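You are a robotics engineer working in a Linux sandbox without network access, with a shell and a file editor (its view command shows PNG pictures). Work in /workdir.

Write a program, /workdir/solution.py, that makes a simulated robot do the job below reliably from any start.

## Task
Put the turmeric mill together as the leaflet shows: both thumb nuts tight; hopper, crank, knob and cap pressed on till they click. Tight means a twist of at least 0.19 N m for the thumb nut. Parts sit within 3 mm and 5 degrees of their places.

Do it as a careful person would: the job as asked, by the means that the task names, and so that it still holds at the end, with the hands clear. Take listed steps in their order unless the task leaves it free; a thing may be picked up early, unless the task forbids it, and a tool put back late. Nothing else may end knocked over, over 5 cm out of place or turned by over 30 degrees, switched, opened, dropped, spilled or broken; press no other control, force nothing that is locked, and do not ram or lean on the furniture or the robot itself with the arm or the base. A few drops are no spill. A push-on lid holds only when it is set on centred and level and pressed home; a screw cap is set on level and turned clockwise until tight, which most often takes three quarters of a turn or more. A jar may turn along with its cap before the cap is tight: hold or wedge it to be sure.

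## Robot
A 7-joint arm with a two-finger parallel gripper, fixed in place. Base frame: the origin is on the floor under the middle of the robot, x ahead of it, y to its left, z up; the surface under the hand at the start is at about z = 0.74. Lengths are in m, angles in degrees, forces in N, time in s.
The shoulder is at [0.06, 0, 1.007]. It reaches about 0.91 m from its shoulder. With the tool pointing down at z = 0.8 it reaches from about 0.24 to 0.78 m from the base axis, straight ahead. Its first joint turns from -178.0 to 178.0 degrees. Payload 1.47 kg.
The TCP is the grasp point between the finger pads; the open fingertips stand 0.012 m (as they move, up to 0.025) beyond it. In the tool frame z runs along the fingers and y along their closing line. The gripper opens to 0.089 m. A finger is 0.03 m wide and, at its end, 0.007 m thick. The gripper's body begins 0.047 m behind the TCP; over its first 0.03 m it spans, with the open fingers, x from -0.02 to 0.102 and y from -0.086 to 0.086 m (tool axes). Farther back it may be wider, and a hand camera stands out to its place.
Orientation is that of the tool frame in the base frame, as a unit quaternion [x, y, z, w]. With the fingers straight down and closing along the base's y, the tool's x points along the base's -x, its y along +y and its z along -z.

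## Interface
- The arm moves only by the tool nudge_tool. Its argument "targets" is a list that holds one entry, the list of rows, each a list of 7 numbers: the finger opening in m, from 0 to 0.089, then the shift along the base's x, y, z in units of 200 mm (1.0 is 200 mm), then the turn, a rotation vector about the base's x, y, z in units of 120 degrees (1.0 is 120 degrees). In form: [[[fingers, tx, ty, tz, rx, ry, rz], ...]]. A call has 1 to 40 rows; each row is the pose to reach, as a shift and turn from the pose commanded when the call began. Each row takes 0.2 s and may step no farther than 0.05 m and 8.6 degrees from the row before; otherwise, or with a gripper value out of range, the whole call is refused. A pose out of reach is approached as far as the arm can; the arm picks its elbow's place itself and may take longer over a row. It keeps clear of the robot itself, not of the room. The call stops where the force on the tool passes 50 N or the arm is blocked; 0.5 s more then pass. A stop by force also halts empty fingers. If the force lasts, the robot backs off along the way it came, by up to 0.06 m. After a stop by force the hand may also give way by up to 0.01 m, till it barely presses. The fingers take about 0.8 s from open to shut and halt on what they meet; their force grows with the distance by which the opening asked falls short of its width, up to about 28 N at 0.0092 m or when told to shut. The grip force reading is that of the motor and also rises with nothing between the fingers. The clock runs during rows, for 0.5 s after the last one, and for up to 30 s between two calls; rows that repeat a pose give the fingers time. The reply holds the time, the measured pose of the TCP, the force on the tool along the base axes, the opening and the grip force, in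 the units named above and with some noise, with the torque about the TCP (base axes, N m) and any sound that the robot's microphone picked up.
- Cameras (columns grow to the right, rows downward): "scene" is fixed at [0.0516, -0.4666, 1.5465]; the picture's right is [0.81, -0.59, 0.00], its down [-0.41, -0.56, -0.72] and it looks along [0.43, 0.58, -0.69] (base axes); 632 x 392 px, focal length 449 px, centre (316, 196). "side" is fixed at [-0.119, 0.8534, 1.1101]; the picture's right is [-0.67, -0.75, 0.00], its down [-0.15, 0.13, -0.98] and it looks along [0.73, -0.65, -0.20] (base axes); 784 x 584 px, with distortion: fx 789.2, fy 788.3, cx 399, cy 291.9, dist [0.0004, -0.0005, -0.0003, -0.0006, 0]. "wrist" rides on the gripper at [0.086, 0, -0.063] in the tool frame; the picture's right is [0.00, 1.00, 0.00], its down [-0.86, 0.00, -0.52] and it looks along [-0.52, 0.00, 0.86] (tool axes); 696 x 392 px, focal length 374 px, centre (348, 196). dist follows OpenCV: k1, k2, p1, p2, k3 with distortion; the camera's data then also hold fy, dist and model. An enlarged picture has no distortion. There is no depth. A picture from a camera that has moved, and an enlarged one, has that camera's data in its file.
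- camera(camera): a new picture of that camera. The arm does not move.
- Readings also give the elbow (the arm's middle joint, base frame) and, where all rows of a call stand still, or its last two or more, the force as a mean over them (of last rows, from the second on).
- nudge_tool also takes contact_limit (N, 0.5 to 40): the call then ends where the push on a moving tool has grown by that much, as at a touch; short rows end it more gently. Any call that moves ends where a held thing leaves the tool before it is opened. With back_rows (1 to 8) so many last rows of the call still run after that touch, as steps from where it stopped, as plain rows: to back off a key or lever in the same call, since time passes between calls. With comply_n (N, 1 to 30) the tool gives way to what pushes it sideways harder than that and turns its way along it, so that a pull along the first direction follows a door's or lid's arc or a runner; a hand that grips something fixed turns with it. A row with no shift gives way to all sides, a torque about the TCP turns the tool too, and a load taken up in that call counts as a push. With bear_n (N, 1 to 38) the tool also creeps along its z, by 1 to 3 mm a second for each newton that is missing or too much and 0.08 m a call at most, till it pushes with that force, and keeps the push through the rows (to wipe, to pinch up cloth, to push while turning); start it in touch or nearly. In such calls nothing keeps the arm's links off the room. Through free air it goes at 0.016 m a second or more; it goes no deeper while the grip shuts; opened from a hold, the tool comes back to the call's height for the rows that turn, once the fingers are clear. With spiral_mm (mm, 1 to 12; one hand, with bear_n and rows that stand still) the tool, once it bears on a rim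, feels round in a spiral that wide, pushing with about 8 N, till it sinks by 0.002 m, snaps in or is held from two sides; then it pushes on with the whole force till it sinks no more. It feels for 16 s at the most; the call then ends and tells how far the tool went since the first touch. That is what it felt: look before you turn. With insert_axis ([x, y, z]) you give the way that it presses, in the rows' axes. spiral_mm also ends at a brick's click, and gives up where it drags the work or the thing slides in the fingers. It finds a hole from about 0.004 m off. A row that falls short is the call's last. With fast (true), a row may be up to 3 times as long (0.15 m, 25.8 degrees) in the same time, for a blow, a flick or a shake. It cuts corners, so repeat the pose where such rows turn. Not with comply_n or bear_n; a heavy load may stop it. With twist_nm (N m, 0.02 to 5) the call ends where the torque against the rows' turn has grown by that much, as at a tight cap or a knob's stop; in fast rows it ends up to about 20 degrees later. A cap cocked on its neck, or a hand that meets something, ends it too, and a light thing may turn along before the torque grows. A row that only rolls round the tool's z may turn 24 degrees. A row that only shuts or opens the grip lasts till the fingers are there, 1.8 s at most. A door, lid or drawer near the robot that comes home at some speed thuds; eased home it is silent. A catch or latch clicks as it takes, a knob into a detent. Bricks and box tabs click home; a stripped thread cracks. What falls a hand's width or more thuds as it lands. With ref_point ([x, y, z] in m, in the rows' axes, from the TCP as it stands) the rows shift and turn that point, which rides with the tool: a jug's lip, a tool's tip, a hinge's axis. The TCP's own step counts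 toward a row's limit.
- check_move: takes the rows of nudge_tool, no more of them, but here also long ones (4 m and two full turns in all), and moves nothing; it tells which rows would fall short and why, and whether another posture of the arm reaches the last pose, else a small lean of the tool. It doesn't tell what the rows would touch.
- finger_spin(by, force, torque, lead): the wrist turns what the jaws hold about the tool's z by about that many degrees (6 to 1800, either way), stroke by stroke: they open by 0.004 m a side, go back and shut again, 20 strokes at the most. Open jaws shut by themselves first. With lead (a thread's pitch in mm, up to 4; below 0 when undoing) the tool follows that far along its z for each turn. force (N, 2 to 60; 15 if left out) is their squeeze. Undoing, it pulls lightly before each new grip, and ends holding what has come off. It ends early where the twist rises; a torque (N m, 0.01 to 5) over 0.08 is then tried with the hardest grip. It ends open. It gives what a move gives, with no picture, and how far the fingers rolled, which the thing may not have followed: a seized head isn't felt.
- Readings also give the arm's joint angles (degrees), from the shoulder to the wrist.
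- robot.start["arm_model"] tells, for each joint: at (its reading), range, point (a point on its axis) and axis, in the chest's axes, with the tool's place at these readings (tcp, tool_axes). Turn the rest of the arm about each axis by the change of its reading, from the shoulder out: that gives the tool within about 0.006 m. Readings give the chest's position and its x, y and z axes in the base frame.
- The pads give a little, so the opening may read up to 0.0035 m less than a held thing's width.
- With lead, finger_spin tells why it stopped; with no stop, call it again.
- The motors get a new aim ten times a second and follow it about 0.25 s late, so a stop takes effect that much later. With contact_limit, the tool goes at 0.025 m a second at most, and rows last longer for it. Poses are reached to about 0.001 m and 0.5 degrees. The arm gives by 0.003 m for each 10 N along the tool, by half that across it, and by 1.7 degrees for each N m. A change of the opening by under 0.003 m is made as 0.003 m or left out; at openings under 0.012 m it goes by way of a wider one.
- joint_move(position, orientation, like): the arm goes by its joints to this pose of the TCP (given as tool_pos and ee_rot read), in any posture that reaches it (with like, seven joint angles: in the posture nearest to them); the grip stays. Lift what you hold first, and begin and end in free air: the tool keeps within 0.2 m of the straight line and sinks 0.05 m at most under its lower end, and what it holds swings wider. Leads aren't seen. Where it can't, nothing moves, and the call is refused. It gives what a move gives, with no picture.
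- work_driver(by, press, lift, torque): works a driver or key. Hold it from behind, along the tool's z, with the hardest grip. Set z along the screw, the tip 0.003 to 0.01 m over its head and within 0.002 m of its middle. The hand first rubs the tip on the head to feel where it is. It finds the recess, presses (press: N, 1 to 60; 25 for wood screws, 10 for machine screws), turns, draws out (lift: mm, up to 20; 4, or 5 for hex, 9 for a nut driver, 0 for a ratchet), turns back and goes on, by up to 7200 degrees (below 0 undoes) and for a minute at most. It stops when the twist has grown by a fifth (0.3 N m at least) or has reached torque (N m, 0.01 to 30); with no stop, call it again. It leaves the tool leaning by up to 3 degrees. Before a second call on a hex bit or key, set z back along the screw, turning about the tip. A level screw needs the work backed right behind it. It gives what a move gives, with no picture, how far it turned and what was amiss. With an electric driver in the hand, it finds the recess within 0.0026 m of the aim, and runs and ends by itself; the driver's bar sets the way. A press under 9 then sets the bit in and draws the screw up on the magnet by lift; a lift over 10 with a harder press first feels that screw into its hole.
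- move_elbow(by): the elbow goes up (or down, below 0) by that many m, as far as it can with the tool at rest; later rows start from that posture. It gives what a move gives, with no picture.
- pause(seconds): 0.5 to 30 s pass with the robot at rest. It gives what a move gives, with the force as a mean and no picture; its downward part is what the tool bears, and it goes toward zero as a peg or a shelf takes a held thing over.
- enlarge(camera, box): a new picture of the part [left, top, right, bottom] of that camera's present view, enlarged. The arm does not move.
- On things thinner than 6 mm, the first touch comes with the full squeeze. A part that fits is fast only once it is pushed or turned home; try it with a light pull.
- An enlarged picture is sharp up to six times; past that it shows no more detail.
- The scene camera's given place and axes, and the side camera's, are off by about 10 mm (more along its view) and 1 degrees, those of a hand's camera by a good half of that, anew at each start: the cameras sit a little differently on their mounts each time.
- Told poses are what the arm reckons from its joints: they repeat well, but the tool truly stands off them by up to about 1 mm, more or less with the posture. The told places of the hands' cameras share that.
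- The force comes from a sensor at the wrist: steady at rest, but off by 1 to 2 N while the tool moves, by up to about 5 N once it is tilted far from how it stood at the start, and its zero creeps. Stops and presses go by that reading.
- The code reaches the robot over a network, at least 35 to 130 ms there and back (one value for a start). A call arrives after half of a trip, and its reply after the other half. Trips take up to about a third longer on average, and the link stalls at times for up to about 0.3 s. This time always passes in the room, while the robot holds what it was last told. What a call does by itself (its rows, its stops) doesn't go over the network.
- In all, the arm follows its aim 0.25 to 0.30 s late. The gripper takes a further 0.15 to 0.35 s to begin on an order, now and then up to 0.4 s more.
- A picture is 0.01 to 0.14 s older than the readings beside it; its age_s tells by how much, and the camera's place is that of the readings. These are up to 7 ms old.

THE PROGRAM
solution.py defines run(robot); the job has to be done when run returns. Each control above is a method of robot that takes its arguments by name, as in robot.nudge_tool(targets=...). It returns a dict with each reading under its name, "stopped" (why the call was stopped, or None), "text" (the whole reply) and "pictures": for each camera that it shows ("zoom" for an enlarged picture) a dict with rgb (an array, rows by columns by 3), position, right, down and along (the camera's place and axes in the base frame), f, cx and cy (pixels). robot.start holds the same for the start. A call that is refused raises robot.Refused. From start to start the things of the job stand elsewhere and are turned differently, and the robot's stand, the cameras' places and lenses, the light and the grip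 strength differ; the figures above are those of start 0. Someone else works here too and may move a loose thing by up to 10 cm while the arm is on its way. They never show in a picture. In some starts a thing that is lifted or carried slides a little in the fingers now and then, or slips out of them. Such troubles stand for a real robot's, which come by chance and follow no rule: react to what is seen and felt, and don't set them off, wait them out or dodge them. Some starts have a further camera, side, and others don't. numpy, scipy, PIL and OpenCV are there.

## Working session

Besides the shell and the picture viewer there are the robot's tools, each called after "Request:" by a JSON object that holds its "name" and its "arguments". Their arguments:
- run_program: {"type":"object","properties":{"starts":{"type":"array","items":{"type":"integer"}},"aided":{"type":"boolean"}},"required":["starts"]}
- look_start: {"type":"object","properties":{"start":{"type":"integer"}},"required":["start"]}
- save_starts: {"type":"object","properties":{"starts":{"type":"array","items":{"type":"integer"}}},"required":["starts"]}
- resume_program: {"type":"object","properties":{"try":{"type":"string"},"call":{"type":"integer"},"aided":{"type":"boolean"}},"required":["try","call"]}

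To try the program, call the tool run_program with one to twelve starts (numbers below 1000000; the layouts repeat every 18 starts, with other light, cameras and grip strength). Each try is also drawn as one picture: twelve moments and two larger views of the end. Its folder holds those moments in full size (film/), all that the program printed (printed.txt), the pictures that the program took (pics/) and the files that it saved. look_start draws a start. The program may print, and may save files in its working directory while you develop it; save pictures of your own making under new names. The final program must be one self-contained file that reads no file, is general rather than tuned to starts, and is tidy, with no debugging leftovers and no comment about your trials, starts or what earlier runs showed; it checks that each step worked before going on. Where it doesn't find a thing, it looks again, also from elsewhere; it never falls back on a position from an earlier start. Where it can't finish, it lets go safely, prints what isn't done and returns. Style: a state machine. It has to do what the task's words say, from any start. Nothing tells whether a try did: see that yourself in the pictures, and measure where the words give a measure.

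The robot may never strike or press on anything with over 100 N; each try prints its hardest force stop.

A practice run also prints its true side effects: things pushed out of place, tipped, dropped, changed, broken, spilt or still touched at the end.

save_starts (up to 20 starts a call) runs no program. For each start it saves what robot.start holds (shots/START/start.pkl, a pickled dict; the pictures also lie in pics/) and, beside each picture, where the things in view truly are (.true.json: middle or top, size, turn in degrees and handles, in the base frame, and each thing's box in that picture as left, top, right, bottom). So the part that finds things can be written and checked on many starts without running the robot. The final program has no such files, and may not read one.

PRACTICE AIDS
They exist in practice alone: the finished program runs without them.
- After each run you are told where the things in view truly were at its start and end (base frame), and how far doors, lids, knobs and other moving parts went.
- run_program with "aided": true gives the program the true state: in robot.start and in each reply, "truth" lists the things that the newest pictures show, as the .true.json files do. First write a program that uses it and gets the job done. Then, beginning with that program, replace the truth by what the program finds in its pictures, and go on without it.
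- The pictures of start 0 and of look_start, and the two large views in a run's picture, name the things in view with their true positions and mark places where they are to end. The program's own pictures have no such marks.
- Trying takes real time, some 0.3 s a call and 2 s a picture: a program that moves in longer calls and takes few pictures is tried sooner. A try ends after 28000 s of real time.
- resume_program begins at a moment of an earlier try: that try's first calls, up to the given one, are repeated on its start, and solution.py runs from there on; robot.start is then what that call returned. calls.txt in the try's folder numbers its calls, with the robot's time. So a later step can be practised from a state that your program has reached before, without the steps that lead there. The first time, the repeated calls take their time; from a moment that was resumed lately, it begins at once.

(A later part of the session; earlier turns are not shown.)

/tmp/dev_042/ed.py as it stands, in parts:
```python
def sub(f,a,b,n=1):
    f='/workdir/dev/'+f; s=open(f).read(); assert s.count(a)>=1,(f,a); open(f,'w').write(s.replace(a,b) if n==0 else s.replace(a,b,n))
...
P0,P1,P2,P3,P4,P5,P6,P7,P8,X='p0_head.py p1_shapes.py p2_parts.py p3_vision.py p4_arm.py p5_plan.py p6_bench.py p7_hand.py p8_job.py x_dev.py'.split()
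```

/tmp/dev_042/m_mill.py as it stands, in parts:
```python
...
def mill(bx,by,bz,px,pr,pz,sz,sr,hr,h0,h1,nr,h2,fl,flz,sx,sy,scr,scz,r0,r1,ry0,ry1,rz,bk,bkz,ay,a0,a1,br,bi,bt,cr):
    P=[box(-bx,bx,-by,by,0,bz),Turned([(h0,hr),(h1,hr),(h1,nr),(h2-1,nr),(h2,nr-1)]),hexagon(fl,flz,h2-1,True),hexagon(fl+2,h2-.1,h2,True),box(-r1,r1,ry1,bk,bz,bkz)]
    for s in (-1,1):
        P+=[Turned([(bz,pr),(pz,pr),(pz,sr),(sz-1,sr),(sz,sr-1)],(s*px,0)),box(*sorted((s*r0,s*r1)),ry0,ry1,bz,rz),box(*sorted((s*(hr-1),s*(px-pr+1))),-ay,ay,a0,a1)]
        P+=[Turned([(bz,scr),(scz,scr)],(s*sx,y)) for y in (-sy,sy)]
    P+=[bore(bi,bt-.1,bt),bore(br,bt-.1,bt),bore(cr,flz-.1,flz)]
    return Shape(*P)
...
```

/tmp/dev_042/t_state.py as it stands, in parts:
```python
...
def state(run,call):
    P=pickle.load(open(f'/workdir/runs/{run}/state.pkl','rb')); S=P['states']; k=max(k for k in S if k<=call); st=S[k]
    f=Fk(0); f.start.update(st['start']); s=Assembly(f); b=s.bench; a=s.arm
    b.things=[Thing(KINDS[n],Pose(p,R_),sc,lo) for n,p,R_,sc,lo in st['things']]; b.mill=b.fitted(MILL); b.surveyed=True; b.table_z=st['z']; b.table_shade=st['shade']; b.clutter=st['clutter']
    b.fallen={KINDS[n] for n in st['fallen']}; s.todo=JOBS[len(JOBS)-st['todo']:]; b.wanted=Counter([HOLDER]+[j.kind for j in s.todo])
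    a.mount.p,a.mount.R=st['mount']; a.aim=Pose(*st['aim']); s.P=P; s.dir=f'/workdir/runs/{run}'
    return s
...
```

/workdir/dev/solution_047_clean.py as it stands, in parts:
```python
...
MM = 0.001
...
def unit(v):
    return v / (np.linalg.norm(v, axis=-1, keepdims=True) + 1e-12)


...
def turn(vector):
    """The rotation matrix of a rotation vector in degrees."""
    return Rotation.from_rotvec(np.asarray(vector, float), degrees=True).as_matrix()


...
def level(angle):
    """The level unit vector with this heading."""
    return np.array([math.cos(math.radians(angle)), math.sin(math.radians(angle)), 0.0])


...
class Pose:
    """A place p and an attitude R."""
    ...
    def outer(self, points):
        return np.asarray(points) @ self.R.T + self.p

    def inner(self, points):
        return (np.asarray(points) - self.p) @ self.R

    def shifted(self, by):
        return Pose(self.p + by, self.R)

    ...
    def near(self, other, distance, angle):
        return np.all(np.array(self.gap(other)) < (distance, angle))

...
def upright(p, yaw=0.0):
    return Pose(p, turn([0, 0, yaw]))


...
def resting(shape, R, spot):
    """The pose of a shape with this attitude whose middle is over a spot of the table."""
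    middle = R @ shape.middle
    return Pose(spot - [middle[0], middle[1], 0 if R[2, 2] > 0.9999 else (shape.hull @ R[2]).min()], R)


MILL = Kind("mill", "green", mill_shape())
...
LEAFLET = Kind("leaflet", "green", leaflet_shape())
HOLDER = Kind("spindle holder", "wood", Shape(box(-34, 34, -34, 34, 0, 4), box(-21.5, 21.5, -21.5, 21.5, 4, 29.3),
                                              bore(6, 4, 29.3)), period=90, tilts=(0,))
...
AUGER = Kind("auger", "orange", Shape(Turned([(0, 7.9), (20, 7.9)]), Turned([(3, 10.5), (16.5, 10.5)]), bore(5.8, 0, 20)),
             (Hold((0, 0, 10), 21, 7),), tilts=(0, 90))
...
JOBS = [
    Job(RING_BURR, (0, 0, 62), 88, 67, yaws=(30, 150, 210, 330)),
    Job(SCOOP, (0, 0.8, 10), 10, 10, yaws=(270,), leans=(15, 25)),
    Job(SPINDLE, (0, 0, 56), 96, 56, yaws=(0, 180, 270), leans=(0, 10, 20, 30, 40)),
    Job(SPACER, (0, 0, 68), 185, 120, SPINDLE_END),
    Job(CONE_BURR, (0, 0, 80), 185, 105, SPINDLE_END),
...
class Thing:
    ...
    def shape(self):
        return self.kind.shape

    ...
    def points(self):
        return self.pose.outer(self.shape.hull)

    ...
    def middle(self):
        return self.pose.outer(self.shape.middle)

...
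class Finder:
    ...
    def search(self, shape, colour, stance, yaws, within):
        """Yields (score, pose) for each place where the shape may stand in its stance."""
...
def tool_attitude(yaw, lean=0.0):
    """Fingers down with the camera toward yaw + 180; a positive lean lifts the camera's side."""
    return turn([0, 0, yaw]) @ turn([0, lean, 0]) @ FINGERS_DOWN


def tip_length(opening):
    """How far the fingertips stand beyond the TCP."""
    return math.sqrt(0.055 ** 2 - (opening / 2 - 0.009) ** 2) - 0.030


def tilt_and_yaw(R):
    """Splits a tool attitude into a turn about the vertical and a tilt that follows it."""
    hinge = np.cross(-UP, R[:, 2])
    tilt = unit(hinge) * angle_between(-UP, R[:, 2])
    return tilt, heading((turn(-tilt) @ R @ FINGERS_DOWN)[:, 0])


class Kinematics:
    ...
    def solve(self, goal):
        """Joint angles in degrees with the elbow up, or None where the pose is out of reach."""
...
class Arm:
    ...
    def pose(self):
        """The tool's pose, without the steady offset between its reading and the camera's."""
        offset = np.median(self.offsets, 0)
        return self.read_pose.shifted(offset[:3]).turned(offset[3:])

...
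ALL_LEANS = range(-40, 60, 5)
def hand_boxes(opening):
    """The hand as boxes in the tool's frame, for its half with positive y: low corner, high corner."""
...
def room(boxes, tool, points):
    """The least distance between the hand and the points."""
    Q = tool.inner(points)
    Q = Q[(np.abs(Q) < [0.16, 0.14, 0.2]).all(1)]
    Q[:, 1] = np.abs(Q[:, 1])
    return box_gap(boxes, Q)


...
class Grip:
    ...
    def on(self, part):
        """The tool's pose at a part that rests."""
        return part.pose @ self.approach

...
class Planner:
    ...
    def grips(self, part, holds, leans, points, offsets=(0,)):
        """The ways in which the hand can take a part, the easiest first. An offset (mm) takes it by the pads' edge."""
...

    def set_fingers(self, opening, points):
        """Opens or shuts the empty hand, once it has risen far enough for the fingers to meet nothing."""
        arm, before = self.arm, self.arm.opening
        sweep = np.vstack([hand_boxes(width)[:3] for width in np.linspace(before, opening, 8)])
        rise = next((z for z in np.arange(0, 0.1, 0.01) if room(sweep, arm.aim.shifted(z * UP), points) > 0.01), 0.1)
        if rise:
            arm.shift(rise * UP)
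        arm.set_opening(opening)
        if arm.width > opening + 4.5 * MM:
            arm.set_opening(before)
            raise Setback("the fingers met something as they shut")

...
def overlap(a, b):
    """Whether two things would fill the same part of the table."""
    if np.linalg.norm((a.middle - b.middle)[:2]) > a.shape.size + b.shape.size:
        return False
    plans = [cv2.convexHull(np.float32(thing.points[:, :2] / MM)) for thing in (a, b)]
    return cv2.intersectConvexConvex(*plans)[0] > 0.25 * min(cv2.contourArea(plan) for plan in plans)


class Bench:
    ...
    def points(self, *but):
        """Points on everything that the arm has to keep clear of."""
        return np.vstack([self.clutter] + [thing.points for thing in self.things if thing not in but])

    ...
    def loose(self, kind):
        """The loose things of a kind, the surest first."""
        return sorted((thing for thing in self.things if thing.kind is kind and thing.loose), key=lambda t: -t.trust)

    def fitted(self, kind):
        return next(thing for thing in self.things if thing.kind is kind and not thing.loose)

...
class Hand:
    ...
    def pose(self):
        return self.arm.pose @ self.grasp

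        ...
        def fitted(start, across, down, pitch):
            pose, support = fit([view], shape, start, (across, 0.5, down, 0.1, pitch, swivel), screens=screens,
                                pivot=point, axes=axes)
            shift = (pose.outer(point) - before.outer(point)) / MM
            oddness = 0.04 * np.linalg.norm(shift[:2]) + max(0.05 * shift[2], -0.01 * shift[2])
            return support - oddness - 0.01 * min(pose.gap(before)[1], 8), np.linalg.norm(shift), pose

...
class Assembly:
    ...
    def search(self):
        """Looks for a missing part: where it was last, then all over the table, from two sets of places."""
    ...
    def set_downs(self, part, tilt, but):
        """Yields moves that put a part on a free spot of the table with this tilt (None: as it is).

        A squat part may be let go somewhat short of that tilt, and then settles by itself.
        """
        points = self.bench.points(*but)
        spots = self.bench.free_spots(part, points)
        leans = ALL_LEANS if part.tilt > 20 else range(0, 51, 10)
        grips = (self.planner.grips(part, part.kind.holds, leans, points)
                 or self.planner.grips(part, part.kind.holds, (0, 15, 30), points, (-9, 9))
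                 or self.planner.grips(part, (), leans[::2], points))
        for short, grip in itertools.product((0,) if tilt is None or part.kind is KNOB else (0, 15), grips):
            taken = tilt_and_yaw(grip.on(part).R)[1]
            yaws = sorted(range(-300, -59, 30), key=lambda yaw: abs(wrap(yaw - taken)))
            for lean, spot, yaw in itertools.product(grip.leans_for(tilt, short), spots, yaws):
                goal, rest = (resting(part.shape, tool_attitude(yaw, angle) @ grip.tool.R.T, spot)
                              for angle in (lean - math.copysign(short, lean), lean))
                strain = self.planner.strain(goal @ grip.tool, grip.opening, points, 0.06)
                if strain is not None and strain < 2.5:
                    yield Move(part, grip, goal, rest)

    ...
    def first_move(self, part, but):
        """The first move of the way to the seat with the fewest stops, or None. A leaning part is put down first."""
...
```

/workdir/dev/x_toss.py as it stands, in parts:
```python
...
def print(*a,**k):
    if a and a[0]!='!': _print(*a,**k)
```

```bash
cd /workdir && cat > dev/t_leaf.py <<'E'
exec(open('/workdir/dev/t_state.py').read())
np.set_printoptions(suppress=True,precision=4,linewidth=200)
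import re
n=int(re.search(r'== pick auger #(\d+)',open('/workdir/runs/048_start78/log.txt').read()).group(1))
s=state('048_start78',n); b=s.bench; pl=s.planner
part=b.loose(AUGER)[0]; leaf=b.fitted(LEAFLET); print(leaf.pose.p,leaf.pose.yaw,leaf.pose.outer([[.211,0,0],[-.211,0,0]]))
part.pose=upright(np.array([0.773,0.098,b.table_z]))
print('gap',cdist(part.points,leaf.points).min(), leaf.pose.inner(part.middle))
pts=b.points(part)
for nm,P in (('all',pts),('no leaflet',b.points(part,leaf)),('only leaflet',leaf.points),('clutter',b.clutter)):
    for leans,off in ((range(0,51,10),(0,)),((0,15,30),(-9,9)),(ALL_LEANS,(-9,9))):
        g=pl.grips(part,part.kind.holds,leans,P,off)
        print(nm,leans,off,len(g),[(round(tilt_and_yaw(x.on(part).R)[1]),x.lean,round(x.cost,1)) for x in g[:6]])
E
python3 dev/t_leaf.py
```

```text
[0.7729 0.2923 0.7422] -87.03342069320958 [[0.7838 0.0815 0.7422]
 [0.7619 0.503  0.7422]]
gap 0.00108362555783862 [ 0.194  -0.0126  0.002 ]
all range(0, 51, 10) (0,) 0 []
all (0, 15, 30) (-9, 9) 0 []
all range(-40, 60, 5) (-9, 9) 2 [(-15, -5, np.float64(6.8)), (150, 55, np.float64(12.6))]
no leaflet range(0, 51, 10) (0,) 59 [(-165, 0, np.float64(0.4)), (180, 0, np.float64(0.5)), (-150, 0, np.float64(0.5)), (165, 0, np.float64(0.6)), (-135, 0, np.float64(0.6)), (150, 0, np.float64(0.7))]
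no leaflet (0, 15, 30) (-9, 9) 58 [(-165, 0, np.float64(0.4)), (180, 0, np.float64(0.5)), (-150, 0, np.float64(0.6)), (165, 0, np.float64(0.6)), (150, 0, np.float64(0.8)), (-135, 0, np.float64(0.8))]
no leaflet range(-40, 60, 5) (-9, 9) 305 [(-165, 0, np.float64(0.4)), (180, 0, np.float64(0.5)), (-150, 0, np.float64(0.6)), (165, 0, np.float64(0.6)), (150, 0, np.float64(0.8)), (-135, 0, np.float64(0.8))]
only leaflet range(0, 51, 10) (0,) 2 [(180, 50, np.float64(10.2)), (180, 50, np.float64(11.3))]
only leaflet (0, 15, 30) (-9, 9) 4 [(0, 0, np.float64(4.8)), (0, 0, np.float64(5.5)), (180, 30, np.float64(6.6)), (180, 30, np.float64(7.4))]
only leaflet range(-40, 60, 5) (-9, 9) 75 [(0, -5, np.float64(4.3)), (0, -10, np.float64(4.6)), (180, 25, np.float64(4.6)), (180, 20, np.float64(4.6)), (0, 0, np.float64(4.8)), (15, -5, np.float64(4.9))]
clutter range(0, 51, 10) (0,) 83 [(-165, 0, np.float64(0.4)), (180, 0, np.float64(0.5)), (-150, 0, np.float64(0.5)), (165, 0, np.float64(0.6)), (-135, 0, np.float64(0.6)), (150, 0, np.float64(0.7))]
clutter (0, 15, 30) (-9, 9) 76 [(-165, 0, np.float64(0.4)), (180, 0, np.float64(0.5)), (-150, 0, np.float64(0.5)), (165, 0, np.float64(0.6)), (-135, 0, np.float64(0.7)), (150, 0, np.float64(0.7))]
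clutter range(-40, 60, 5) (-9, 9) 458 [(-165, 0, np.float64(0.4)), (180, 0, np.float64(0.5)), (-150, 0, np.float64(0.5)), (165, 0, np.float64(0.6)), (-135, 0, np.float64(0.7)), (150, 0, np.float64(0.7))]
```

```bash
cd /workdir && cat dev/p7_hand.py; sed -n 70,234p dev/p2_parts.py | sed -n 1,8p; sed -n 100,234p dev/p2_parts.py
```

```text
# ---------------------------------------------------------------- the part in the hand

class Hand:
    """Takes one part at a time, and knows how it sits between the fingers."""

    def __init__(self, arm, planner, bench):
        self.arm, self.planner, self.bench = arm, planner, bench
        self.part = self.grip = self.grasp = None

    @property
    def pose(self):
        return self.arm.pose @ self.grasp

    @property
    def holds(self):
        return self.part is not None and self.arm.width > self.arm.opening + 2.5 * MM

    def check(self):
        if not self.holds:
            raise Setback(f"the {self.part.kind.name} slipped out of the fingers")

    def grasp_at(self, part, grip):
        """Comes down on a part from above it and grips it."""
        arm, tool = self.arm, grip.on(part)
        opening = arm.opening
        arm.line(tool.shifted(UP * (arm.aim.p[2] - tool.p[2] - 0.018)), rest=0)
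        arm.line(tool, step=0.01, contact_limit=5)
        self.planner.failed.append(tool)
        if arm.pose.gap(tool)[0] > 2.5 * MM:
            raise Setback(f"the fingers met something beside the {part.kind.name}")
        arm.set_opening(grip.width - 12 * MM)
        if abs(arm.width - grip.width) > 3.5 * MM:
            arm.set_opening(opening)
            raise Setback(f"what the fingers met is not as wide as the {part.kind.name}")
        self.planner.failed.pop()
        self.part, self.grip = part, grip
        self.grasp = grip.tool.inverse().shifted(arm.pose.inner(tool.p) * [1, 0, 1])
        self.bench.things.remove(part)
        part.loose = True

    def take(self, part, grip):
        """Grips a part and lifts it over the things that lie about."""
        self.grasp_at(part, grip)
        tops = [thing.points[:, 2].max() for thing in self.bench.things if thing.loose and thing.kind is not SPINDLE]
        rise = max([self.bench.table_z + 0.025, *tops]) + (12 + part.kind.sag) * MM - part.points[:, 2].min()
        tool = self.arm.aim
        rows = self.planner.ascent(tool, tool.p[2] + max(rise, 0.03)) or [tool.shifted(0.03 * UP)]
        self.arm.send([tool.shifted(0.01 * UP), *rows[1:], rows[-1]])
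        self.check()

    def regard(self, suspicious=False):
        """Measures how the part sits in the fingers: as gripped, or else slid down and tipped. Tells if either fits."""
        kind, shape, point = self.part.kind, self.part.shape, self.grip.point
        view = self.arm.look(self.pose.outer(shape.middle), 1.3 * shape.size + 0.02)
        screens = self.bench.screens([view])
        axes = view.tool.R @ tool_attitude(0, self.grip.lean).T
        swivel = 3 if kind is CRANK else 0.1
        before = view.tool @ self.grasp

        def fitted(start, across, down, pitch):
            pose, support = fit([view], shape, start, (across, 0.5, down, 0.1, pitch, swivel), screens=screens,
                                pivot=point, axes=axes)
            shift = (pose.outer(point) - before.outer(point)) / MM
            oddness = 0.04 * np.linalg.norm(shift[:2]) + max(0.05 * shift[2], -0.01 * shift[2])
            return support - oddness - 0.01 * min(pose.gap(before)[1], 8), np.linalg.norm(shift), pose

        # One picture hardly tells a shift across the fingers from one along them, so these are tried apart.
        merit, shift, pose = fitted(before, 2, 0, 0.3)
        if suspicious or shift > 1.1 or merit < kind.plain + 0.05:
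            slid = [fitted(before.turned(pitch * axes[:, 1], before.outer(point)).shifted(-sag * MM * UP), 0.2, 3, 4)
                    for sag in (0, 4, 8) for pitch in (-14, -7, 0, 7, 14)]
            merit, _, pose = max([(merit + 0.05 * (shift < 1.1), shift, pose), *slid], key=lambda result: result[0])
        if merit > 0.45:
            self.grasp = view.tool.inverse() @ pose
        return merit > 0.45

    def carry(self, pose):
        """Brings the part to a pose through free air."""
        self.planner.convey(pose @ self.grasp.inverse(), hand_boxes(self.arm.width), self.bench.points(),
                            (self.part.shape, self.grasp))
        self.check()

    def move(self, pose, **options):
        """Moves the part straight to a pose. Returns why it stopped, if it did."""
        stopped = self.arm.line(pose @ self.grasp.inverse(), **options)
        self.check()
        return stopped

    def follow(self, poses, **options):
        """Moves the part through poses that lie close together."""
        self.arm.send([pose @ self.grasp.inverse() for pose in (*poses, poses[-1])], **options)
        self.check()

    def let_go(self, rise):
        """Opens a little and rises; a finger that lies under the part is drawn out first. Notes where the part was left."""
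        part, part.pose = self.part, self.pose
        self.arm.set_opening(self.grip.width + 8 * MM)
        self.bench.things.append(part)
        self.part = None
        if abs(self.arm.aim.R[2, 1]) > 0.5:
            self.arm.shift(-0.03 * self.arm.aim.axis, step=0.005)
        self.arm.shift(rise * UP, step=0.02)
    """The pose of a shape with this attitude whose middle is over a spot of the table."""
    middle = R @ shape.middle
    return Pose(spot - [middle[0], middle[1], 0 if R[2, 2] > 0.9999 else (shape.hull @ R[2]).min()], R)


MILL = Kind("mill", "green", mill_shape())
LEAFLET_PLAN = Shape(box(98, 179.5, -0.01, 0, 24.5, 79.4))
LEAFLET_STANCE = Pose([0, 0, 2 * MM], turn([-30, 0, 0]))
                                       bore(3.35, 0.2, 9.7, (-POST_X, 0)), bore(3.35, 0.2, 9.7, (POST_X, 0))),
              tuple(Hold((0, 0, 5), 25.8, 3.5, 0, 180, askew) for askew in (0, -35, 35)), period=180, tilts=(0,),
              bar_holds=(Hold((0, 0, 5), 9.5, 2), Hold((0, 0, 5), 25.8, 3.5)))
BUSH = Kind("bush", "brass", tube([(0, 7.7), (8.9, 7.7), (8.9, 11.5), (17.6, 11.5)], 5.3), (Hold((0, 0, 13.5), 23, 3),),
            tilts=(0, 69, 90, 180), plain=0.75)
THUMB_NUT = Kind("thumb nut", "dark", tube([(0, 7.5), (5.5, 7.5), (5.5, 13), (13.65, 12.25)], 3.4),
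                 (Hold((0, 0, 9.5), 25.6, 4),), tilts=(0, 45, 90, 180), plain=0.7)
FINENESS_RING = Kind("fineness ring", "steel", tube([(0.1, 17.5), (10.8, 17.25)], 5.55),
                     (Hold((0, 0, 5.5), 35.2, 3.5),), tilts=(0, 90))
CRANK = Kind("crank", "dark", Shape(Turned([(0.4, 11), (11.2, 11)]), box(9, 73.7, -7, 7, 0.6, 7.9), bore(5.25, 0.4, 11.2),
                                    Turned([(7.9, 4), (23.1, 4), (24.1, 3)], (PIN_X, 0))),
             (Hold((0, 0, 6), 22, 4, 0, 180), Hold((PIN_X, 0, 16), 8, 7)), period=360, tilts=(0,),
             bar_holds=(Hold((35, 0, 4), 7.3, 1), Hold((35, 0, 4), 14, 4)))
CAP = Kind("cap", "red", Shape(Turned([(0.3, 9), (12.2, 9), (15, 7.2)], smooth=True), bore(3.9, 0.3, 9)),
           (Hold((0, 0, 7), 18, 4),), plain=0.7)
KNOB = Kind("knob", "wood", Shape(Turned([(0, 9), (15, 9), (20.8, 13), (29.8, 13), (34.7, 10.5), (38, 5.5)], smooth=True),
                                  bore(4.7, 0, 15)),
            (Hold((0, 0, 26), 26, 9),), tilts=(90, 79, 0), plain=0.65)


@dataclass(frozen=True)
class Press:
    """Where the fingertips press a part home (mm): this high over its foot, and this far to the front of its axis."""
    top: float
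    opening: float = 0
    front: float = 0
    lean: float = 0


@dataclass(frozen=True)
class Peg:
    """The end of a part that others are slipped over, and how far it may stand from its place (mm)."""
    owner: Kind
    shape: Shape
    play: float


SPINDLE_END = Peg(SPINDLE, Shape(Turned([(-15, 5), (-9.5, 5), (-9.5, 3.5), (-1, 3.5), (0, 2.5)])), 7.5)
CRANK_PIN = Peg(CRANK, Shape(Turned([(-16.2, 4), (-1, 4), (0, 3)])), 2.5)


@dataclass(frozen=True, eq=False)
class Job:
    """One part of the leaflet. Heights are those of the part's foot over the table, in mm.

    The part meets the mill at entry and is let go at release. yaws are the hand's, in the mill's axes.
    """
    kind: Kind
    seat: tuple
    entry: float
    release: float
    peg: Peg = None
    yaws: tuple = (0, 180)
    leans: tuple = (0, 10, 20)
    press: Press = None


JOBS = [
    Job(RING_BURR, (0, 0, 62), 88, 67, yaws=(30, 150, 210, 330)),
    Job(SCOOP, (0, 0.8, 10), 10, 10, yaws=(270,), leans=(15, 25)),
    Job(SPINDLE, (0, 0, 56), 96, 56, yaws=(0, 180, 270), leans=(0, 10, 20, 30, 40)),
    Job(SPACER, (0, 0, 68), 185, 120, SPINDLE_END),
    Job(CONE_BURR, (0, 0, 80), 185, 105, SPINDLE_END),
    Job(AUGER, (0, 0, 107), 185, 119, SPINDLE_END),
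    Job(HOPPER, (0, 0, 80), 185, 88, press=Press(44.5, front=37, lean=25)),
    Job(BRIDGE, (0, 0, 134), 185, 134, SPINDLE_END),
    Job(BUSH, (0, 0, 135), 185, 135, SPINDLE_END),
    Job(THUMB_NUT, (-POST_X, 0, 144), 158, 149, leans=(0,)),
    Job(THUMB_NUT, (POST_X, 0, 144), 158, 149, leans=(0,)),
    Job(FINENESS_RING, (0, 0, 153), 185, 153, SPINDLE_END),
    Job(CRANK, (0, 0, 164), 185, 165, SPINDLE_END, yaws=(180, 0), press=Press(12, opening=12)),
    Job(CAP, (0, 0, 176.5), 185, 177, SPINDLE_END, press=Press(15)),
    Job(KNOB, (PIN_X, 0, 172), 188, 173, CRANK_PIN, yaws=(0, 180, 270), press=Press(38)),
]


def quarter_turns(kind, tilt):
    """How often a part has to be turned and put down till it stands upright. The spindle is turned in the hand."""
    return 0 if kind is SPINDLE else round(tilt / 90)


@dataclass(eq=False)
class Thing:
    """Something on the table or on the mill, and how surely it was seen.

    A thing is studied once it was seen from near by and from two sides. A leaning one rests on something else.
    """
    kind: Kind
    pose: Pose
    score: float = 1.0
    loose: bool = True
    studied: bool = False
    leaning: bool = False

    @property
    def shape(self):
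        return self.kind.shape

    @property
    def points(self):
        return self.pose.outer(self.shape.hull)

    @property
    def middle(self):
        return self.pose.outer(self.shape.middle)

    @property
    def tilt(self):
        return angle_between(self.pose.axis, UP)

    @property
    def turns(self):
        """Whether a turn about the vertical shows."""
        return bool(self.kind.period) or abs(self.pose.axis[2]) < 0.9

    @property
    def rolled(self):
        """Whether it is a bar that lies on its edge or its back."""
        return bool(self.kind.bar_holds) and self.tilt > 45 and abs(self.pose.R[2, 0]) < 0.5

    @property
    def trust(self):
        return self.score + 0.25 * self.studied

    @property
    def quarter_turns(self):
        return quarter_turns(self.kind, self.tilt)

    def like(self, other):
        """Of the poses in which it would look the same, the one that is turned most like another."""
        spin = turn_vector(self.pose.R.T @ other.R)[2]
        return self.pose @ upright(np.zeros(3), spin - wrap(spin, self.kind.period or 1))

    def at(self, pose):
        return Thing(self.kind, pose, self.score)
```

```bash
cd /workdir && nproc && cat > dev/t_cover.py <<'E'
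exec(open('/workdir/dev/t_state.py').read())
import re,multiprocessing as mp
np.set_printoptions(suppress=True,precision=3,linewidth=200)
def setup(run,name):
    n=int(re.search(r'== pick %s #(\d+)'%name,open(f'/workdir/runs/{run}/log.txt').read()).group(1))
    s=state(run,n); b=s.bench
    part=b.loose(KINDS[name])[0]
    b.things=[t for t in b.things if not t.loose or t.kind is HOLDER]+[part]
    return s,part
KINDS={k.name:k for k in [MILL,LEAFLET,HOLDER]+[j.kind for j in JOBS]}
def test(a):
    x,y,tilt,yaw=a; b=S.bench
    R=turn([0,0,yaw])@turn([0,tilt,0]); PART.pose=resting(PART.shape,R,np.array([x,y,b.table_z]))
    others=[t for t in b.things if t is not PART]
    for t in others:
        if t.kind is LEAFLET:
            q=upright(t.pose.p,t.pose.yaw).inner(PART.points)
            if (np.abs(q[:,0])<.213).any() and (q[:,1]>-.001).any() and (q[:,1]<.25).any(): return '='
        elif overlap(t,PART) or cdist(t.points[::2],PART.points).min()<2*MM: return '#'
    t0=time.time()
    m=S.first_move(PART,[PART])
    return ('s' if m.to_seat else '.') if m else 'X'
if __name__=='__main__':
    run,name,tilt=sys.argv[1],sys.argv[2],float(sys.argv[3])
    S,PART=setup(run,name); m=S.bench.mill.pose.p
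    xs=m[0]+np.arange(0.26,-0.141,-0.02); ys=m[1]+np.arange(0.26,-0.261,-0.02)
    rng=np.random.default_rng(0)
    jobs=[(x,y,tilt,rng.uniform(0,360)) for x in xs for y in ys]
    t=time.time()
    with mp.Pool() as p: r=p.map(test,jobs,chunksize=2)
    print(run,name,tilt,m,'X',r.count('X'),'t',round(time.time()-t))
    for i,x in enumerate(xs): print('%.2f'%x,''.join(r[i*len(ys):(i+1)*len(ys)]))
E
export OMP_NUM_THREADS=1 OPENBLAS_NUM_THREADS=1; timeout 550 python3 dev/t_cover.py 048_start78 auger 0
```

```text
2
048_start78 auger 0.0 [0.666 0.026 0.74 ] X 32 t 97
0.93 ===========XXXXXXXXX...XXXX
0.91 ===========XXXXXXX.........
0.89 ===========XXX.............
0.87 ===========XX.s............
0.85 ===========X.sssssssssss...
0.83 ===========X.ssssssssssssss
0.81 ===========X.ssssssssssssss
0.79 ===========ssssssssssssssss
0.77 =====...s..ssssssssssssssss
0.75 sssssssssssssssssssssssssss
0.73 ssssssssssXX.....ssssssssss
0.71 sssssssss#########sssssssss
0.69 sss###sss#########sssssssss
0.67 sss####ss.########sssssssss
0.65 sss####.s########.sssssssss
0.63 sss####ss#########sssssssss
0.61 sss####sss..X#X..ssssssssss
0.59 sssssssssssssssssssssssssss
0.57 sssssssssssssssssssssssssss
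0.55 sssssssssssssssssssssssssss
0.53 sssssssssssssssssssssssssss
```

```bash
cd /workdir && export OMP_NUM_THREADS=1 OPENBLAS_NUM_THREADS=1; sed -i 's/xs=m\[0\]+np.arange(0.26,-0.141,-0.02); ys=m\[1\]+np.arange(0.26,-0.261,-0.02)/xs=m[0]+np.arange(0.18,-0.101,-0.015); ys=m[1]+np.arange(0.18,-0.121,-0.02)/' dev/t_cover.py; timeout 570 python3 dev/t_cover.py 048_start78 auger 90
```

```text
048_start78 auger 90.0 [0.666 0.026 0.74 ] X 5 t 165
0.85 =======X........
0.83 =======X........
0.82 =======X........
0.80 =======.........
0.79 =======.........
0.77 =======.........
0.76 ................
0.74 ................
0.73 ......######X...
0.71 .....#########..
0.70 .....#########..
0.68 ###..########...
0.67 ###...########..
0.65 ###..#########..
0.64 ###..#########..
0.62 ###..#########..
0.61 ###...#.##X##...
0.59 .........#......
0.58 ................
```

```bash
cd /workdir && export OMP_NUM_THREADS=1 OPENBLAS_NUM_THREADS=1; cat > dev/t_cover2.py <<'E'
# parts that lie hard against the leaflet's foot or the mill's base
__name__0=__name__; __name__='x'
exec(open('/workdir/dev/t_cover.py').read())
run=sys.argv[1]
def spots(S,PART,tilt,rng):
    b=S.bench; leaf=b.fitted(LEAFLET); L=upright(leaf.pose.p,leaf.pose.yaw); M=b.mill.pose; out=[]
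    sgn=np.sign(L.inner(M.p)[0])
    lines=[('L',L.outer([sgn*x,0,0]),-L.R[:,1]) for x in np.arange(0.07,0.22,0.02)]
    lines+=[('B',M.outer([x,.0474,0]),M.R[:,1]) for x in np.arange(-.06,.061,.024)]
    lines+=[('S',M.outer([s*.0686,y,0]),s*M.R[:,0]) for s in(-1,1) for y in(-.03,0,.03)]
    lines+=[('F',M.outer([x,-.0474,0]),-M.R[:,1]) for x in (-.06,-.04,-.025,.025,.04,.06)]
    for tag,p,d in lines:
        yaw=rng.uniform(0,360); R=turn([0,0,yaw])@turn([0,tilt,0]); pts=resting(PART.shape,R,np.zeros(3)).outer(PART.shape.hull)
        q=p+d*(2.5*MM-(pts@d).min()); out.append((tag,(q[0],q[1],tilt,yaw)))
    return out
for name,tilt in [a.split(':') for a in sys.argv[2:]]:
    name=name.replace('_',' '); S,PART=setup(run,name); J=spots(S,PART,float(tilt),np.random.default_rng(1)); t=time.time()
    with mp.Pool() as p: r=p.map(test,[j[1] for j in J],chunksize=1)
    print(run,'%-13s'%name,'%3s'%tilt,' '.join(tag+':'+''.join(c for (g,_),c in zip(J,r) if g==tag) for tag in 'LBSF'),'X',r.count('X'),round(time.time()-t),'s',flush=True)
E
timeout 570 python3 dev/t_cover2.py 048_start78 auger:0 spacer:0 cone_burr:0 bush:0 bush:180 thumb_nut:0 thumb_nut:180 fineness_ring:0 cap:0 cap:180 knob:90 cap:90
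```

```text
Traceback (most recent call last):
  File "/workdir/dev/t_cover2.py", line 18, in <module>
    with mp.Pool() as p: r=p.map(test,[j[1] for j in J],chunksize=1)
                           ~~~~~^^^^^^^^^^^^^^^^^^^^^^^^^^^^^^^^^^^^
_pickle.PicklingError: Can't pickle <function test at 0x7fc9fc4c9120>: import of module 'x' failed
```

```bash
cd /workdir && export OMP_NUM_THREADS=1 OPENBLAS_NUM_THREADS=1; python3 - <<'E'
s=open('/workdir/dev/t_cover2.py').read()
s=s.replace("__name__0=__name__; __name__='x'\n","").replace("exec(open('/workdir/dev/t_cover.py').read())","exec(open('/workdir/dev/t_cover.py').read().split(\"if __name__\")[0])")
open('/workdir/dev/t_cover2.py','w').write(s)
E
timeout 570 python3 dev/t_cover2.py 048_start78 auger:0 spacer:0 cone_burr:0 bush:0 bush:180 thumb_nut:0 thumb_nut:180 fineness_ring:0 cap:0 cap:180 knob:90 cap:90
```

```text
048_start78 auger           0 L:........ B:...... S:...... F:..XX.. X 2 16 s
048_start78 spacer          0 L:........ B:X..X.. S:...... F:..XX.. X 4 16 s
048_start78 cone burr       0 L:ssssssss B:s.ssss S:s.ss.s F:ss..ss X 0 6 s
048_start78 bush            0 L:ssssss.s B:XXXXXX S:...... F:..XX.. X 8 17 s
048_start78 bush          180 L:......X. B:XXXXXX S:.X.... F:..XX.. X 10 120 s
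048_start78 thumb nut       0 L:...s.s.. B:XXXXXX S:...... F:..XX.. X 8 17 s
048_start78 thumb nut     180 L:........ B:XXXXX. S:...... F:..XX.. X 7 87 s
048_start78 fineness ring   0 L:ssssss.. B:XXXXXX S:...... F:.XXXX. X 10 25 s
048_start78 cap             0 L:......X. B:XXXXXX S:.X..X. F:..XX.. X 11 28 s
048_start78 cap           180 L:........ B:XXXXXX S:...... F:..XX.. X 8 94 s
048_start78 knob           90 L:........ B:.XXXXX S:...... F:..XXX. X 8 62 s
048_start78 cap            90 L:......X. B:XXXXXX S:.X.... F:..XX.. X 10 55 s
```

```bash
cd /workdir && python3 - <<'E'
import glob,re
n=0
for d in sorted(glob.glob('runs/03[6-9]_*')+glob.glob('runs/04[268]_*')):
    try: L=open(d+'/log.txt').read().split('\n')
    except: continue
    m=[l for l in L if l.startswith('mount')]
    if not m: continue
    mill=[float(x) for x in re.search(r'mill \[(.*?)\]',m[0]).group(1).split()]
    out=[]
    for i,l in enumerate(L):
        if l.startswith('!! recover') and ('left the tool' in l or 'slipped' in l):
            w=[round(float(x)) for x in re.findall(r'\[(.*?)\]',l)[-1].split()]
            nx=next((x for x in L[i+1:] if x.startswith('== pick') or x.startswith('  measure')),'')
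            g=re.search(r'pick (.*?) #.*?\[(.*?)\] tilt (\d+)',nx)
            if g:
                p=[float(x) for x in g.group(2).split(',')]; out.append('%s%s>(%d,%d)'%(g.group(1)[:5],tuple(w),-(p[1]*1000-mill[1]),p[0]*1000-mill[0]))
            else: out.append('%s>seat'%(tuple(w),))
            n+=1
    if out: print(d[5:],' '.join(out).replace(', ',','))
print(n)
E
cat dev/x_toss.py; sed -n 1,187p dev/p4_arm.py | sed -n '60,187p'
```

```text
039_start36 cone (-134,-34,56)>(-126,-18) cone (-155,-99,56)>(-147,-77)
039_start37 thumb(237,60,41)>(277,33)
039_start43 cone (-182,-106,55)>(-230,-149) auger(-25,-44,207)>(66,-140) thumb(387,-76,42)>(-152,-203) finen(192,33,41)>(214,19)
042_start47 knob(162,-56,151)>(386,27) knob(370,-6,40)>(278,-17) knob(277,-18,80)>(281,1)
042_start48 ring (-262,66,54)>(-263,67) auger(75,-130,199)>(80,-124) knob(202,26,40)>(113,-63)
042_start49 thumb(-34,-195,42)>(-8,-177)
042_start52 ring (-48,-158,126)>(-40,-174) bridg(53,116,213)>(50,118)
046_start58 auger(91,120,56)>(138,64) bridg(294,114,42)>(303,73)
046_start63 thumb(-16,72,168)>(184,140)
046_start64 crank(66,-218,41)>(79,-202)
046_start65 ring (-52,-171,126)>(-88,-196) hoppe(-1,111,96)>(0,113) bush(0,-150,207)>(0,-150)
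048_start78 ring (-302,-37,56)>(-302,-37) scoop(0,-75,22)>(-4,-99) bush(72,-126,208)>(-3,-52) bush(-22,-77,59)>(-2,-61) bush(-41,-99,41)>(-2,-61) bush(-2,-62,117)>(-1,-70) thumb(104,-96,171)>(107,-96)
30

import random
PLAN=[CRANK,CRANK,CRANK,BRIDGE,CRANK,SCOOP,SCOOP]
def nextjob(s):
    s.setbacks=s.approaches=0; s.planner.failed=[]
    k=LAST['plan'][0] if LAST['plan'] else None
    s.todo=[next(j for j in JOBS if j.kind is k)] if k else []
_survey=Assembly.survey
def survey(s):
    _survey(s); LAST['plan']=list(PLAN); LAST['tossed']=False; nextjob(s); return s.choose
Assembly.survey=survey
def toss(s):
    rnd=LAST.setdefault('rnd',random.Random(int(s.robot.start['pictures']['wrist']['rgb'].sum())))
    hand=s.hand; part=hand.part
    if LAST['tossed']:
        print('OK',part.kind.name,s.setbacks,s.approaches,end='; '); log('RECOVERED',part.kind.name,s.setbacks,s.approaches)
        LAST['plan'].pop(0); LAST['tossed']=False
        if not LAST['plan'] or LAST['plan'][0] is not part.kind:
            s.put_back(); s.set_down(); nextjob(s); return s.choose if s.todo else None
        nextjob(s)
    spot=s.bench.free_spots(part,s.bench.points())[0]
    h=rnd.uniform(.04,.09) if part.kind is SCOOP else rnd.uniform(.08,.18)
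    R=tool_attitude(heading(spot)-180+rnd.uniform(-60,60),s.move.grip.lean)
    R=turn(rnd.uniform(-35,35)*level(rnd.uniform(0,180)))@R
    hand.carry(Pose(spot+h*UP,R@hand.grasp.R))
    LAST['tossed']=True; log('TOSS',part.kind.name,round(h,2))
    s.arm.set_opening(s.move.grip.width+.008); s.arm.stand(4); s.arm.shift(.01*UP)
    raise Setback('tossed')
Assembly.lower_in=Assembly.slide_in=toss
_give=Assembly.give_up
def give_up(s):
    print('FAIL',s.job.kind.name,s.trouble[:40],end='; '); log('FAILED',s.job.kind.name,s.trouble); k=s.job.kind
    if s.hand.holds: s.put_back(); s.set_down()
    LAST['plan']=[p for p in LAST['plan'] if p is not k]; LAST['tossed']=False; nextjob(s); return s.choose if s.todo else None
Assembly.give_up=give_up
_print=print
def print(*a,**k):
    if a and a[0]!='!': _print(*a,**k)
                q[6] = wrap(q[6], 2 * np.pi)
                inside = ((q > self.low + 0.03) & (q < self.high - 0.03)).all()
                return np.degrees(q) if inside and q[3] < math.radians(170) else None
            J = np.vstack([np.cross(axes, pose.p - points).T, 0.2 * axes.T])[:, moving]
            step = np.linalg.solve(J.T @ J + 1e-5 * np.eye(6), J.T @ miss)
            q[moving] += step * min(1.0, 0.5 / np.abs(step).max())
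        return None

    def links(self, joints):
        """Points along the forearm and the wrist."""
        pose, points, axes = self.forward(np.radians(joints))
        bend = points[4] + axes[4] * np.dot(points[3] - points[4], axes[4])
        chain = [points[3], bend, points[4], points[6] - 0.097 * pose.axis, points[6]]
        return np.vstack([line_points(a, b, 0.025)[0] for a, b in zip(chain, chain[1:])])


class Arm:
    """Moves and pictures. Rows count from the pose last commanded, which is kept as aim."""

    def __init__(self, robot):
        self.robot = robot
        self.reading = robot.start
        self.opening = WIDE_OPEN
        self.kinematics = Kinematics(robot.start)
        self.mount = Pose()
        self.offsets = []
        self.sounds = ""
        self.lens = self.view(robot.start["pictures"]["wrist"])
        self.aim = self.pose

    @property
    def read_pose(self):
        return Pose(self.reading["tool_pos"], Rotation.from_quat(self.reading["ee_rot"]).as_matrix())

    @property
    def pose(self):
        """The tool's pose, without the steady offset between its reading and the camera's."""
        offset = np.median(self.offsets, 0)
        return self.read_pose.shifted(offset[:3]).turned(offset[3:])

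    @property
    def joints(self):
        return np.array(self.reading["joint angles"])

    @property
    def width(self):
        return self.reading["grip_width"]

    @property
    def force(self):
        return np.array(self.reading["wrist_force"])

    @property
    def hand_camera(self):
        """The camera's pose in the tool's frame."""
        return TOLD_CAMERA @ self.mount

    def call(self, control, aim=None, **arguments):
        """Runs a control that should end at aim. Returns why it stopped, if it did."""
        self.reading = getattr(self.robot, control)(**arguments)
        self.sounds += self.reading.get("heard") or ""
        stopped = self.reading["stopped"]
        give = (4 + 0.9 * np.linalg.norm(self.force)) * MM
        self.aim = self.pose if aim is None or stopped or self.pose.gap(aim)[0] > give else aim
        return stopped

    def send(self, poses, **options):
        """Runs through the poses, one a row."""
        for first in range(0, len(poses), 40):
            batch, origin = poses[first:first + 40], self.aim
            rows = [[self.opening, *(pose.p - origin.p) / 0.2, *turn_vector(pose.R @ origin.R.T) / 120] for pose in batch]
            aim = None if "bear_n" in options else batch[-1]
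            if self.call("nudge_tool", aim, targets=[np.array(rows).tolist()], **options) or self.aim is not aim:
                break
        return self.reading["stopped"]

    def line(self, goal, step=0.03, rest=1, **options):
        """Goes straight to a pose."""
        return self.send(straight(self.aim, goal, step) + [goal] * rest, **options)

    def shift(self, by, **options):
        return self.line(self.aim.shifted(by), **options)

    def stand(self, rows=2, **options):
        return self.send([self.aim] * rows, **options)

    def set_opening(self, opening):
        self.opening = float(np.clip(opening, 0.0, WIDE_OPEN))
        self.stand(2)

    def swing(self, goal, joints):
        """Goes to a pose by the joints, in free air. Where that is refused, rows follow the same way."""
        offset = np.median(self.offsets, 0)
        told = goal.shifted(-offset[:3]).turned(-offset[3:])
        try:
            return self.call("joint_move", goal, position=told.p.tolist(), like=joints.tolist(),
                             orientation=Rotation.from_matrix(told.R).as_quat().tolist())
        except self.robot.Refused:
            marks = [self.kinematics.forward(q)[0] for q in np.radians(np.linspace(self.joints, joints, 12)[1:-1])]
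            return self.send([pose for a, b in zip([self.aim, *marks], [*marks, goal]) for pose in straight(a, b, 0.03)])

    def view(self, picture):
        view, read = View(picture, self.mount, self.width), self.read_pose
        self.offsets.append(np.r_[view.tool.p - read.p, turn_vector(view.tool.R @ read.R.T)])
        return view

    def look(self, point=None, span=None):
        """A picture from the hand; with a point, enlarged so that it is span high there."""
        if point is not None:
            Q = (self.pose @ self.hand_camera).inner(point)
            half = max(self.lens.f * span / Q[2] / 2, self.lens.extent[1] / 12) * self.lens.extent / self.lens.extent[1]
            if half[1] < 0.45 * self.lens.extent[1]:
                middle = np.clip(self.lens.centre + self.lens.f * Q[:2] / Q[2], half, self.lens.extent - half)
                frame = [int(round(edge)) for edge in (*(middle - half), *(middle + half))]
                return self.view(self.robot.enlarge(camera="wrist", box=frame)["pictures"]["zoom"])
        return self.view(self.robot.camera(camera="wrist")["pictures"]["wrist"])

    def facing(self, point, distance, R, row=0.0):
        """The tool pose from which the camera sees a point; row is its angle below the picture's middle."""
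        sight = distance * np.array([0, math.sin(math.radians(row)), math.cos(math.radians(row))])
        return Pose(point - R @ self.hand_camera.outer(sight), R)


def straight(start, goal, step):
    distance, angle = start.gap(goal)
    count = max(1, math.ceil(distance / step), math.ceil(angle / 8))
    return [start.towards(goal, k / count) for k in range(1, count + 1)]
```

```bash
cd /workdir && cat dev/ed.py && mkdir -p dev/bak047 && cp dev/p[0-9]*.py dev/bak047/ && grep -n -A8 "^def tool_attitude\|^def tip_length\|^def ramp\|^def level" dev/p*.py | grep -v '^--' | cut -d- -f3- | head -50
python3 - <<'E'
exec(open('/workdir/dev/ed.py').read())
sub(P5,'''    def set_fingers(self, opening, points):''','''    def drag(self, part, points):
        """A way to draw a part out of a tight place: the tool with its shut fingers on the part, and a shift; or None."""
        top = np.array([*part.middle[:2], part.points[:, 2].max()])
        walls = cKDTree(points[points[:, 2] > part.points[:, 2].min() + 2 * MM])
        shifts = []
        for shift in (length * level(angle) for length in (0.03, 0.05) for angle in range(0, 360, 15)):
            gaps = [walls.query(part.points[::3] + gone * shift)[0].min() for gone in np.linspace(0, 1, 9)]
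            gain = min(gaps[-1], 0.03) - gaps[0] - np.dot(shift, unit(top - self.kinematics.shoulder)) / 4
            if min(gaps) > min(gaps[0], 3 * MM) - MM and gain > 0.01:
                shifts.append((gain, shift))
        shifts.sort(key=lambda entry: -entry[0])
        touches = []
        for yaw, lean in itertools.product(range(0, 360, 15), ALL_LEANS[::2]):
            R = tool_attitude(yaw, lean)
            tool = Pose(top + R @ [15 * MM * np.sign(R[2, 0].round(3)), 0, -tip_length(0)], R)
            strain = self.strain(tool, 0, points, 0.04)
            if strain is not None:
                touches.append((strain + abs(lean) / 20 + 5 * sum(tool.near(bad, 0.008, 25) for bad in self.failed), tool))
        touches.sort(key=lambda entry: entry[0])
        for (_, shift), (_, tool) in itertools.product(shifts, touches[:12]):
            if all(self.strain(tool.shifted(gone * shift), 0, points, 0.04) is not None for gone in (1, 0.5)):
                return tool, shift
        return None

    def set_fingers(self, opening, points):''')
sub(P8,'''                 or self.planner.grips(part, part.kind.holds, (0, 15, 30), points, (-9, 9))
''','''                 or self.planner.grips(part, part.kind.holds, ALL_LEANS, points, (-9, 0, 9))
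''')
E
python3 - <<'E'
s=open('/workdir/dev/t_cover.py').read()
s=s.replace("return ('s' if m.to_seat else '.') if m else 'X'","return ('s' if m.to_seat else '.') if m else 'd' if S.planner.drag(PART,b.points(PART)) else 'X'")
open('/workdir/dev/t_cover.py','w').write(s)
E
export OMP_NUM_THREADS=1 OPENBLAS_NUM_THREADS=1; timeout 570 python3 dev/t_cover2.py 048_start78 auger:0 spacer:0 bush:0 thumb_nut:0 fineness_ring:0 cap:0 knob:90 cap:90
```

```text
def sub(f,a,b,n=1):
    f='/workdir/dev/'+f; s=open(f).read(); assert s.count(a)>=1,(f,a); open(f,'w').write(s.replace(a,b) if n==0 else s.replace(a,b,n))
def cut(f,a,b,new):
    f='/workdir/dev/'+f; s=open(f).read(); i=s.index(a); j=s.index(b,i) if b else len(s); open(f,'w').write(s[:i]+new+s[j:])
P0,P1,P2,P3,P4,P5,P6,P7,P8,X='p0_head.py p1_shapes.py p2_parts.py p3_vision.py p4_arm.py p5_plan.py p6_bench.py p7_hand.py p8_job.py x_dev.py'.split()
dev/p0_head.py:49:def level(angle):
    """The level unit vector with this heading."""
    return np.array([math.cos(math.radians(angle)), math.sin(math.radians(angle)), 0.0])


def angle_between(a, b):
    return math.degrees(math.atan2(np.linalg.norm(np.cross(a, b)), np.dot(a, b)))


dev/p3_vision.py:194:def ramp(value, none, full):
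    return np.clip((value - none) / (full - none), 0, 1)


def blurred(image, sigma):
    return cv2.GaussianBlur(image, (0, 0), sigma)


def widened(mask, radius):
dev/p4_arm.py:7:def tool_attitude(yaw, lean=0.0):
    """Fingers down with the camera toward yaw + 180; a positive lean lifts the camera's side."""
    return turn([0, 0, yaw]) @ turn([0, lean, 0]) @ FINGERS_DOWN


dev/p4_arm.py:12:def tip_length(opening):
    """How far the fingertips stand beyond the TCP."""
    return math.sqrt(0.055 ** 2 - (opening / 2 - 0.009) ** 2) - 0.030


def tilt_and_yaw(R):
    """Splits a tool attitude into a turn about the vertical and a tilt that follows it."""
    hinge = np.cross(-UP, R[:, 2])
    tilt = unit(hinge) * angle_between(-UP, R[:, 2])
048_start78 auger           0 L:........ B:...... S:...... F:..dd.. X 0 43 s
048_start78 spacer          0 L:........ B:d..... S:...... F:..dd.. X 0 44 s
048_start78 bush            0 L:ssssss.s B:.XXXd. S:...... F:..dd.. X 3 55 s
048_start78 thumb nut       0 L:...s.s.. B:dXXX.. S:...... F:..dd.. X 3 54 s
048_start78 fineness ring   0 L:ssssss.. B:dXXXd. S:...... F:.dddd. X 3 77 s
048_start78 cap             0 L:........ B:ddXXd. S:...... F:..dd.. X 2 76 s
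048_start78 knob           90 L:........ B:.dXXd. S:...... F:..dd.. X 2 76 s
048_start78 cap            90 L:......d. B:dXXXdd S:...... F:..dd.. X 3 73 s
```

```bash
cd /workdir && cmp solution.py dev/solution_047_clean.py && echo "solution.py = clean 047 build"; diff dev/bak047/p5_plan.py dev/p5_plan.py | head -40; diff dev/bak047/p8_job.py dev/p8_job.py
cat > dev/t_why.py <<'E'
exec(open('/workdir/dev/t_cover.py').read().split("if __name__")[0])
S,PART=setup('048_start78','bush'); b=S.bench; M=b.mill.pose; pl=S.planner
for x in (-.012,.012):
    PART.pose=upright(M.outer([x,.0474+.0025+.0115,0])); pts=b.points(PART); top=np.array([*PART.middle[:2],PART.points[:,2].max()])
    boxes=hand_boxes(0); ok=Counter(); why=Counter()
    for yaw,lean,roll in itertools.product(range(0,360,15),ALL_LEANS[::2],(0,-15,15,-30,30)):
        R=turn(roll*level(yaw))@tool_attitude(yaw,lean)
        tool=Pose(top+R@[15*MM*np.sign(R[2,0].round(3)),7*MM*np.sign(R[2,1].round(3)),-tip_length(0)],R)
        if room(boxes,tool,pts)<2*MM: why['room']+=1
        elif pl.kinematics.solve(tool) is None: why['reach']+=1
        elif pl.strain(tool,0,pts,.04) is None: why['strain']+=1
        else: ok[roll]+=1
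    print(x,dict(why),dict(ok))
E
OMP_NUM_THREADS=1 python3 dev/t_why.py
```

```text
solution.py = clean 047 build
204a205,228
>     def drag(self, part, points):
>         """A way to draw a part out of a tight place: the tool with its shut fingers on the part, and a shift; or None."""
>         top = np.array([*part.middle[:2], part.points[:, 2].max()])
>         walls = cKDTree(points[points[:, 2] > part.points[:, 2].min() + 2 * MM])
>         shifts = []
>         for shift in (length * level(angle) for length in (0.03, 0.05) for angle in range(0, 360, 15)):
>             gaps = [walls.query(part.points[::3] + gone * shift)[0].min() for gone in np.linspace(0, 1, 9)]
>             gain = min(gaps[-1], 0.03) - gaps[0] - np.dot(shift, unit(top - self.kinematics.shoulder)) / 4
>             if min(gaps) > min(gaps[0], 3 * MM) - MM and gain > 0.01:
>                 shifts.append((gain, shift))
>         shifts.sort(key=lambda entry: -entry[0])
>         touches = []
>         for yaw, lean in itertools.product(range(0, 360, 15), ALL_LEANS[::2]):
>             R = tool_attitude(yaw, lean)
>             tool = Pose(top + R @ [15 * MM * np.sign(R[2, 0].round(3)), 0, -tip_length(0)], R)
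>             strain = self.strain(tool, 0, points, 0.04)
>             if strain is not None:
>                 touches.append((strain + abs(lean) / 20 + 5 * sum(tool.near(bad, 0.008, 25) for bad in self.failed), tool))
>         touches.sort(key=lambda entry: entry[0])
>         for (_, shift), (_, tool) in itertools.product(shifts, touches[:12]):
>             if all(self.strain(tool.shifted(gone * shift), 0, points, 0.04) is not None for gone in (1, 0.5)):
>                 return tool, shift
>         return None
> 
168c168
<                  or self.planner.grips(part, part.kind.holds, (0, 15, 30), points, (-9, 9))
---
>                  or self.planner.grips(part, part.kind.holds, ALL_LEANS, points, (-9, 0, 9))
-0.012 {'room': 1014, 'reach': 184, 'strain': 2} {}
0.012 {'room': 967, 'reach': 229, 'strain': 4} {}
```

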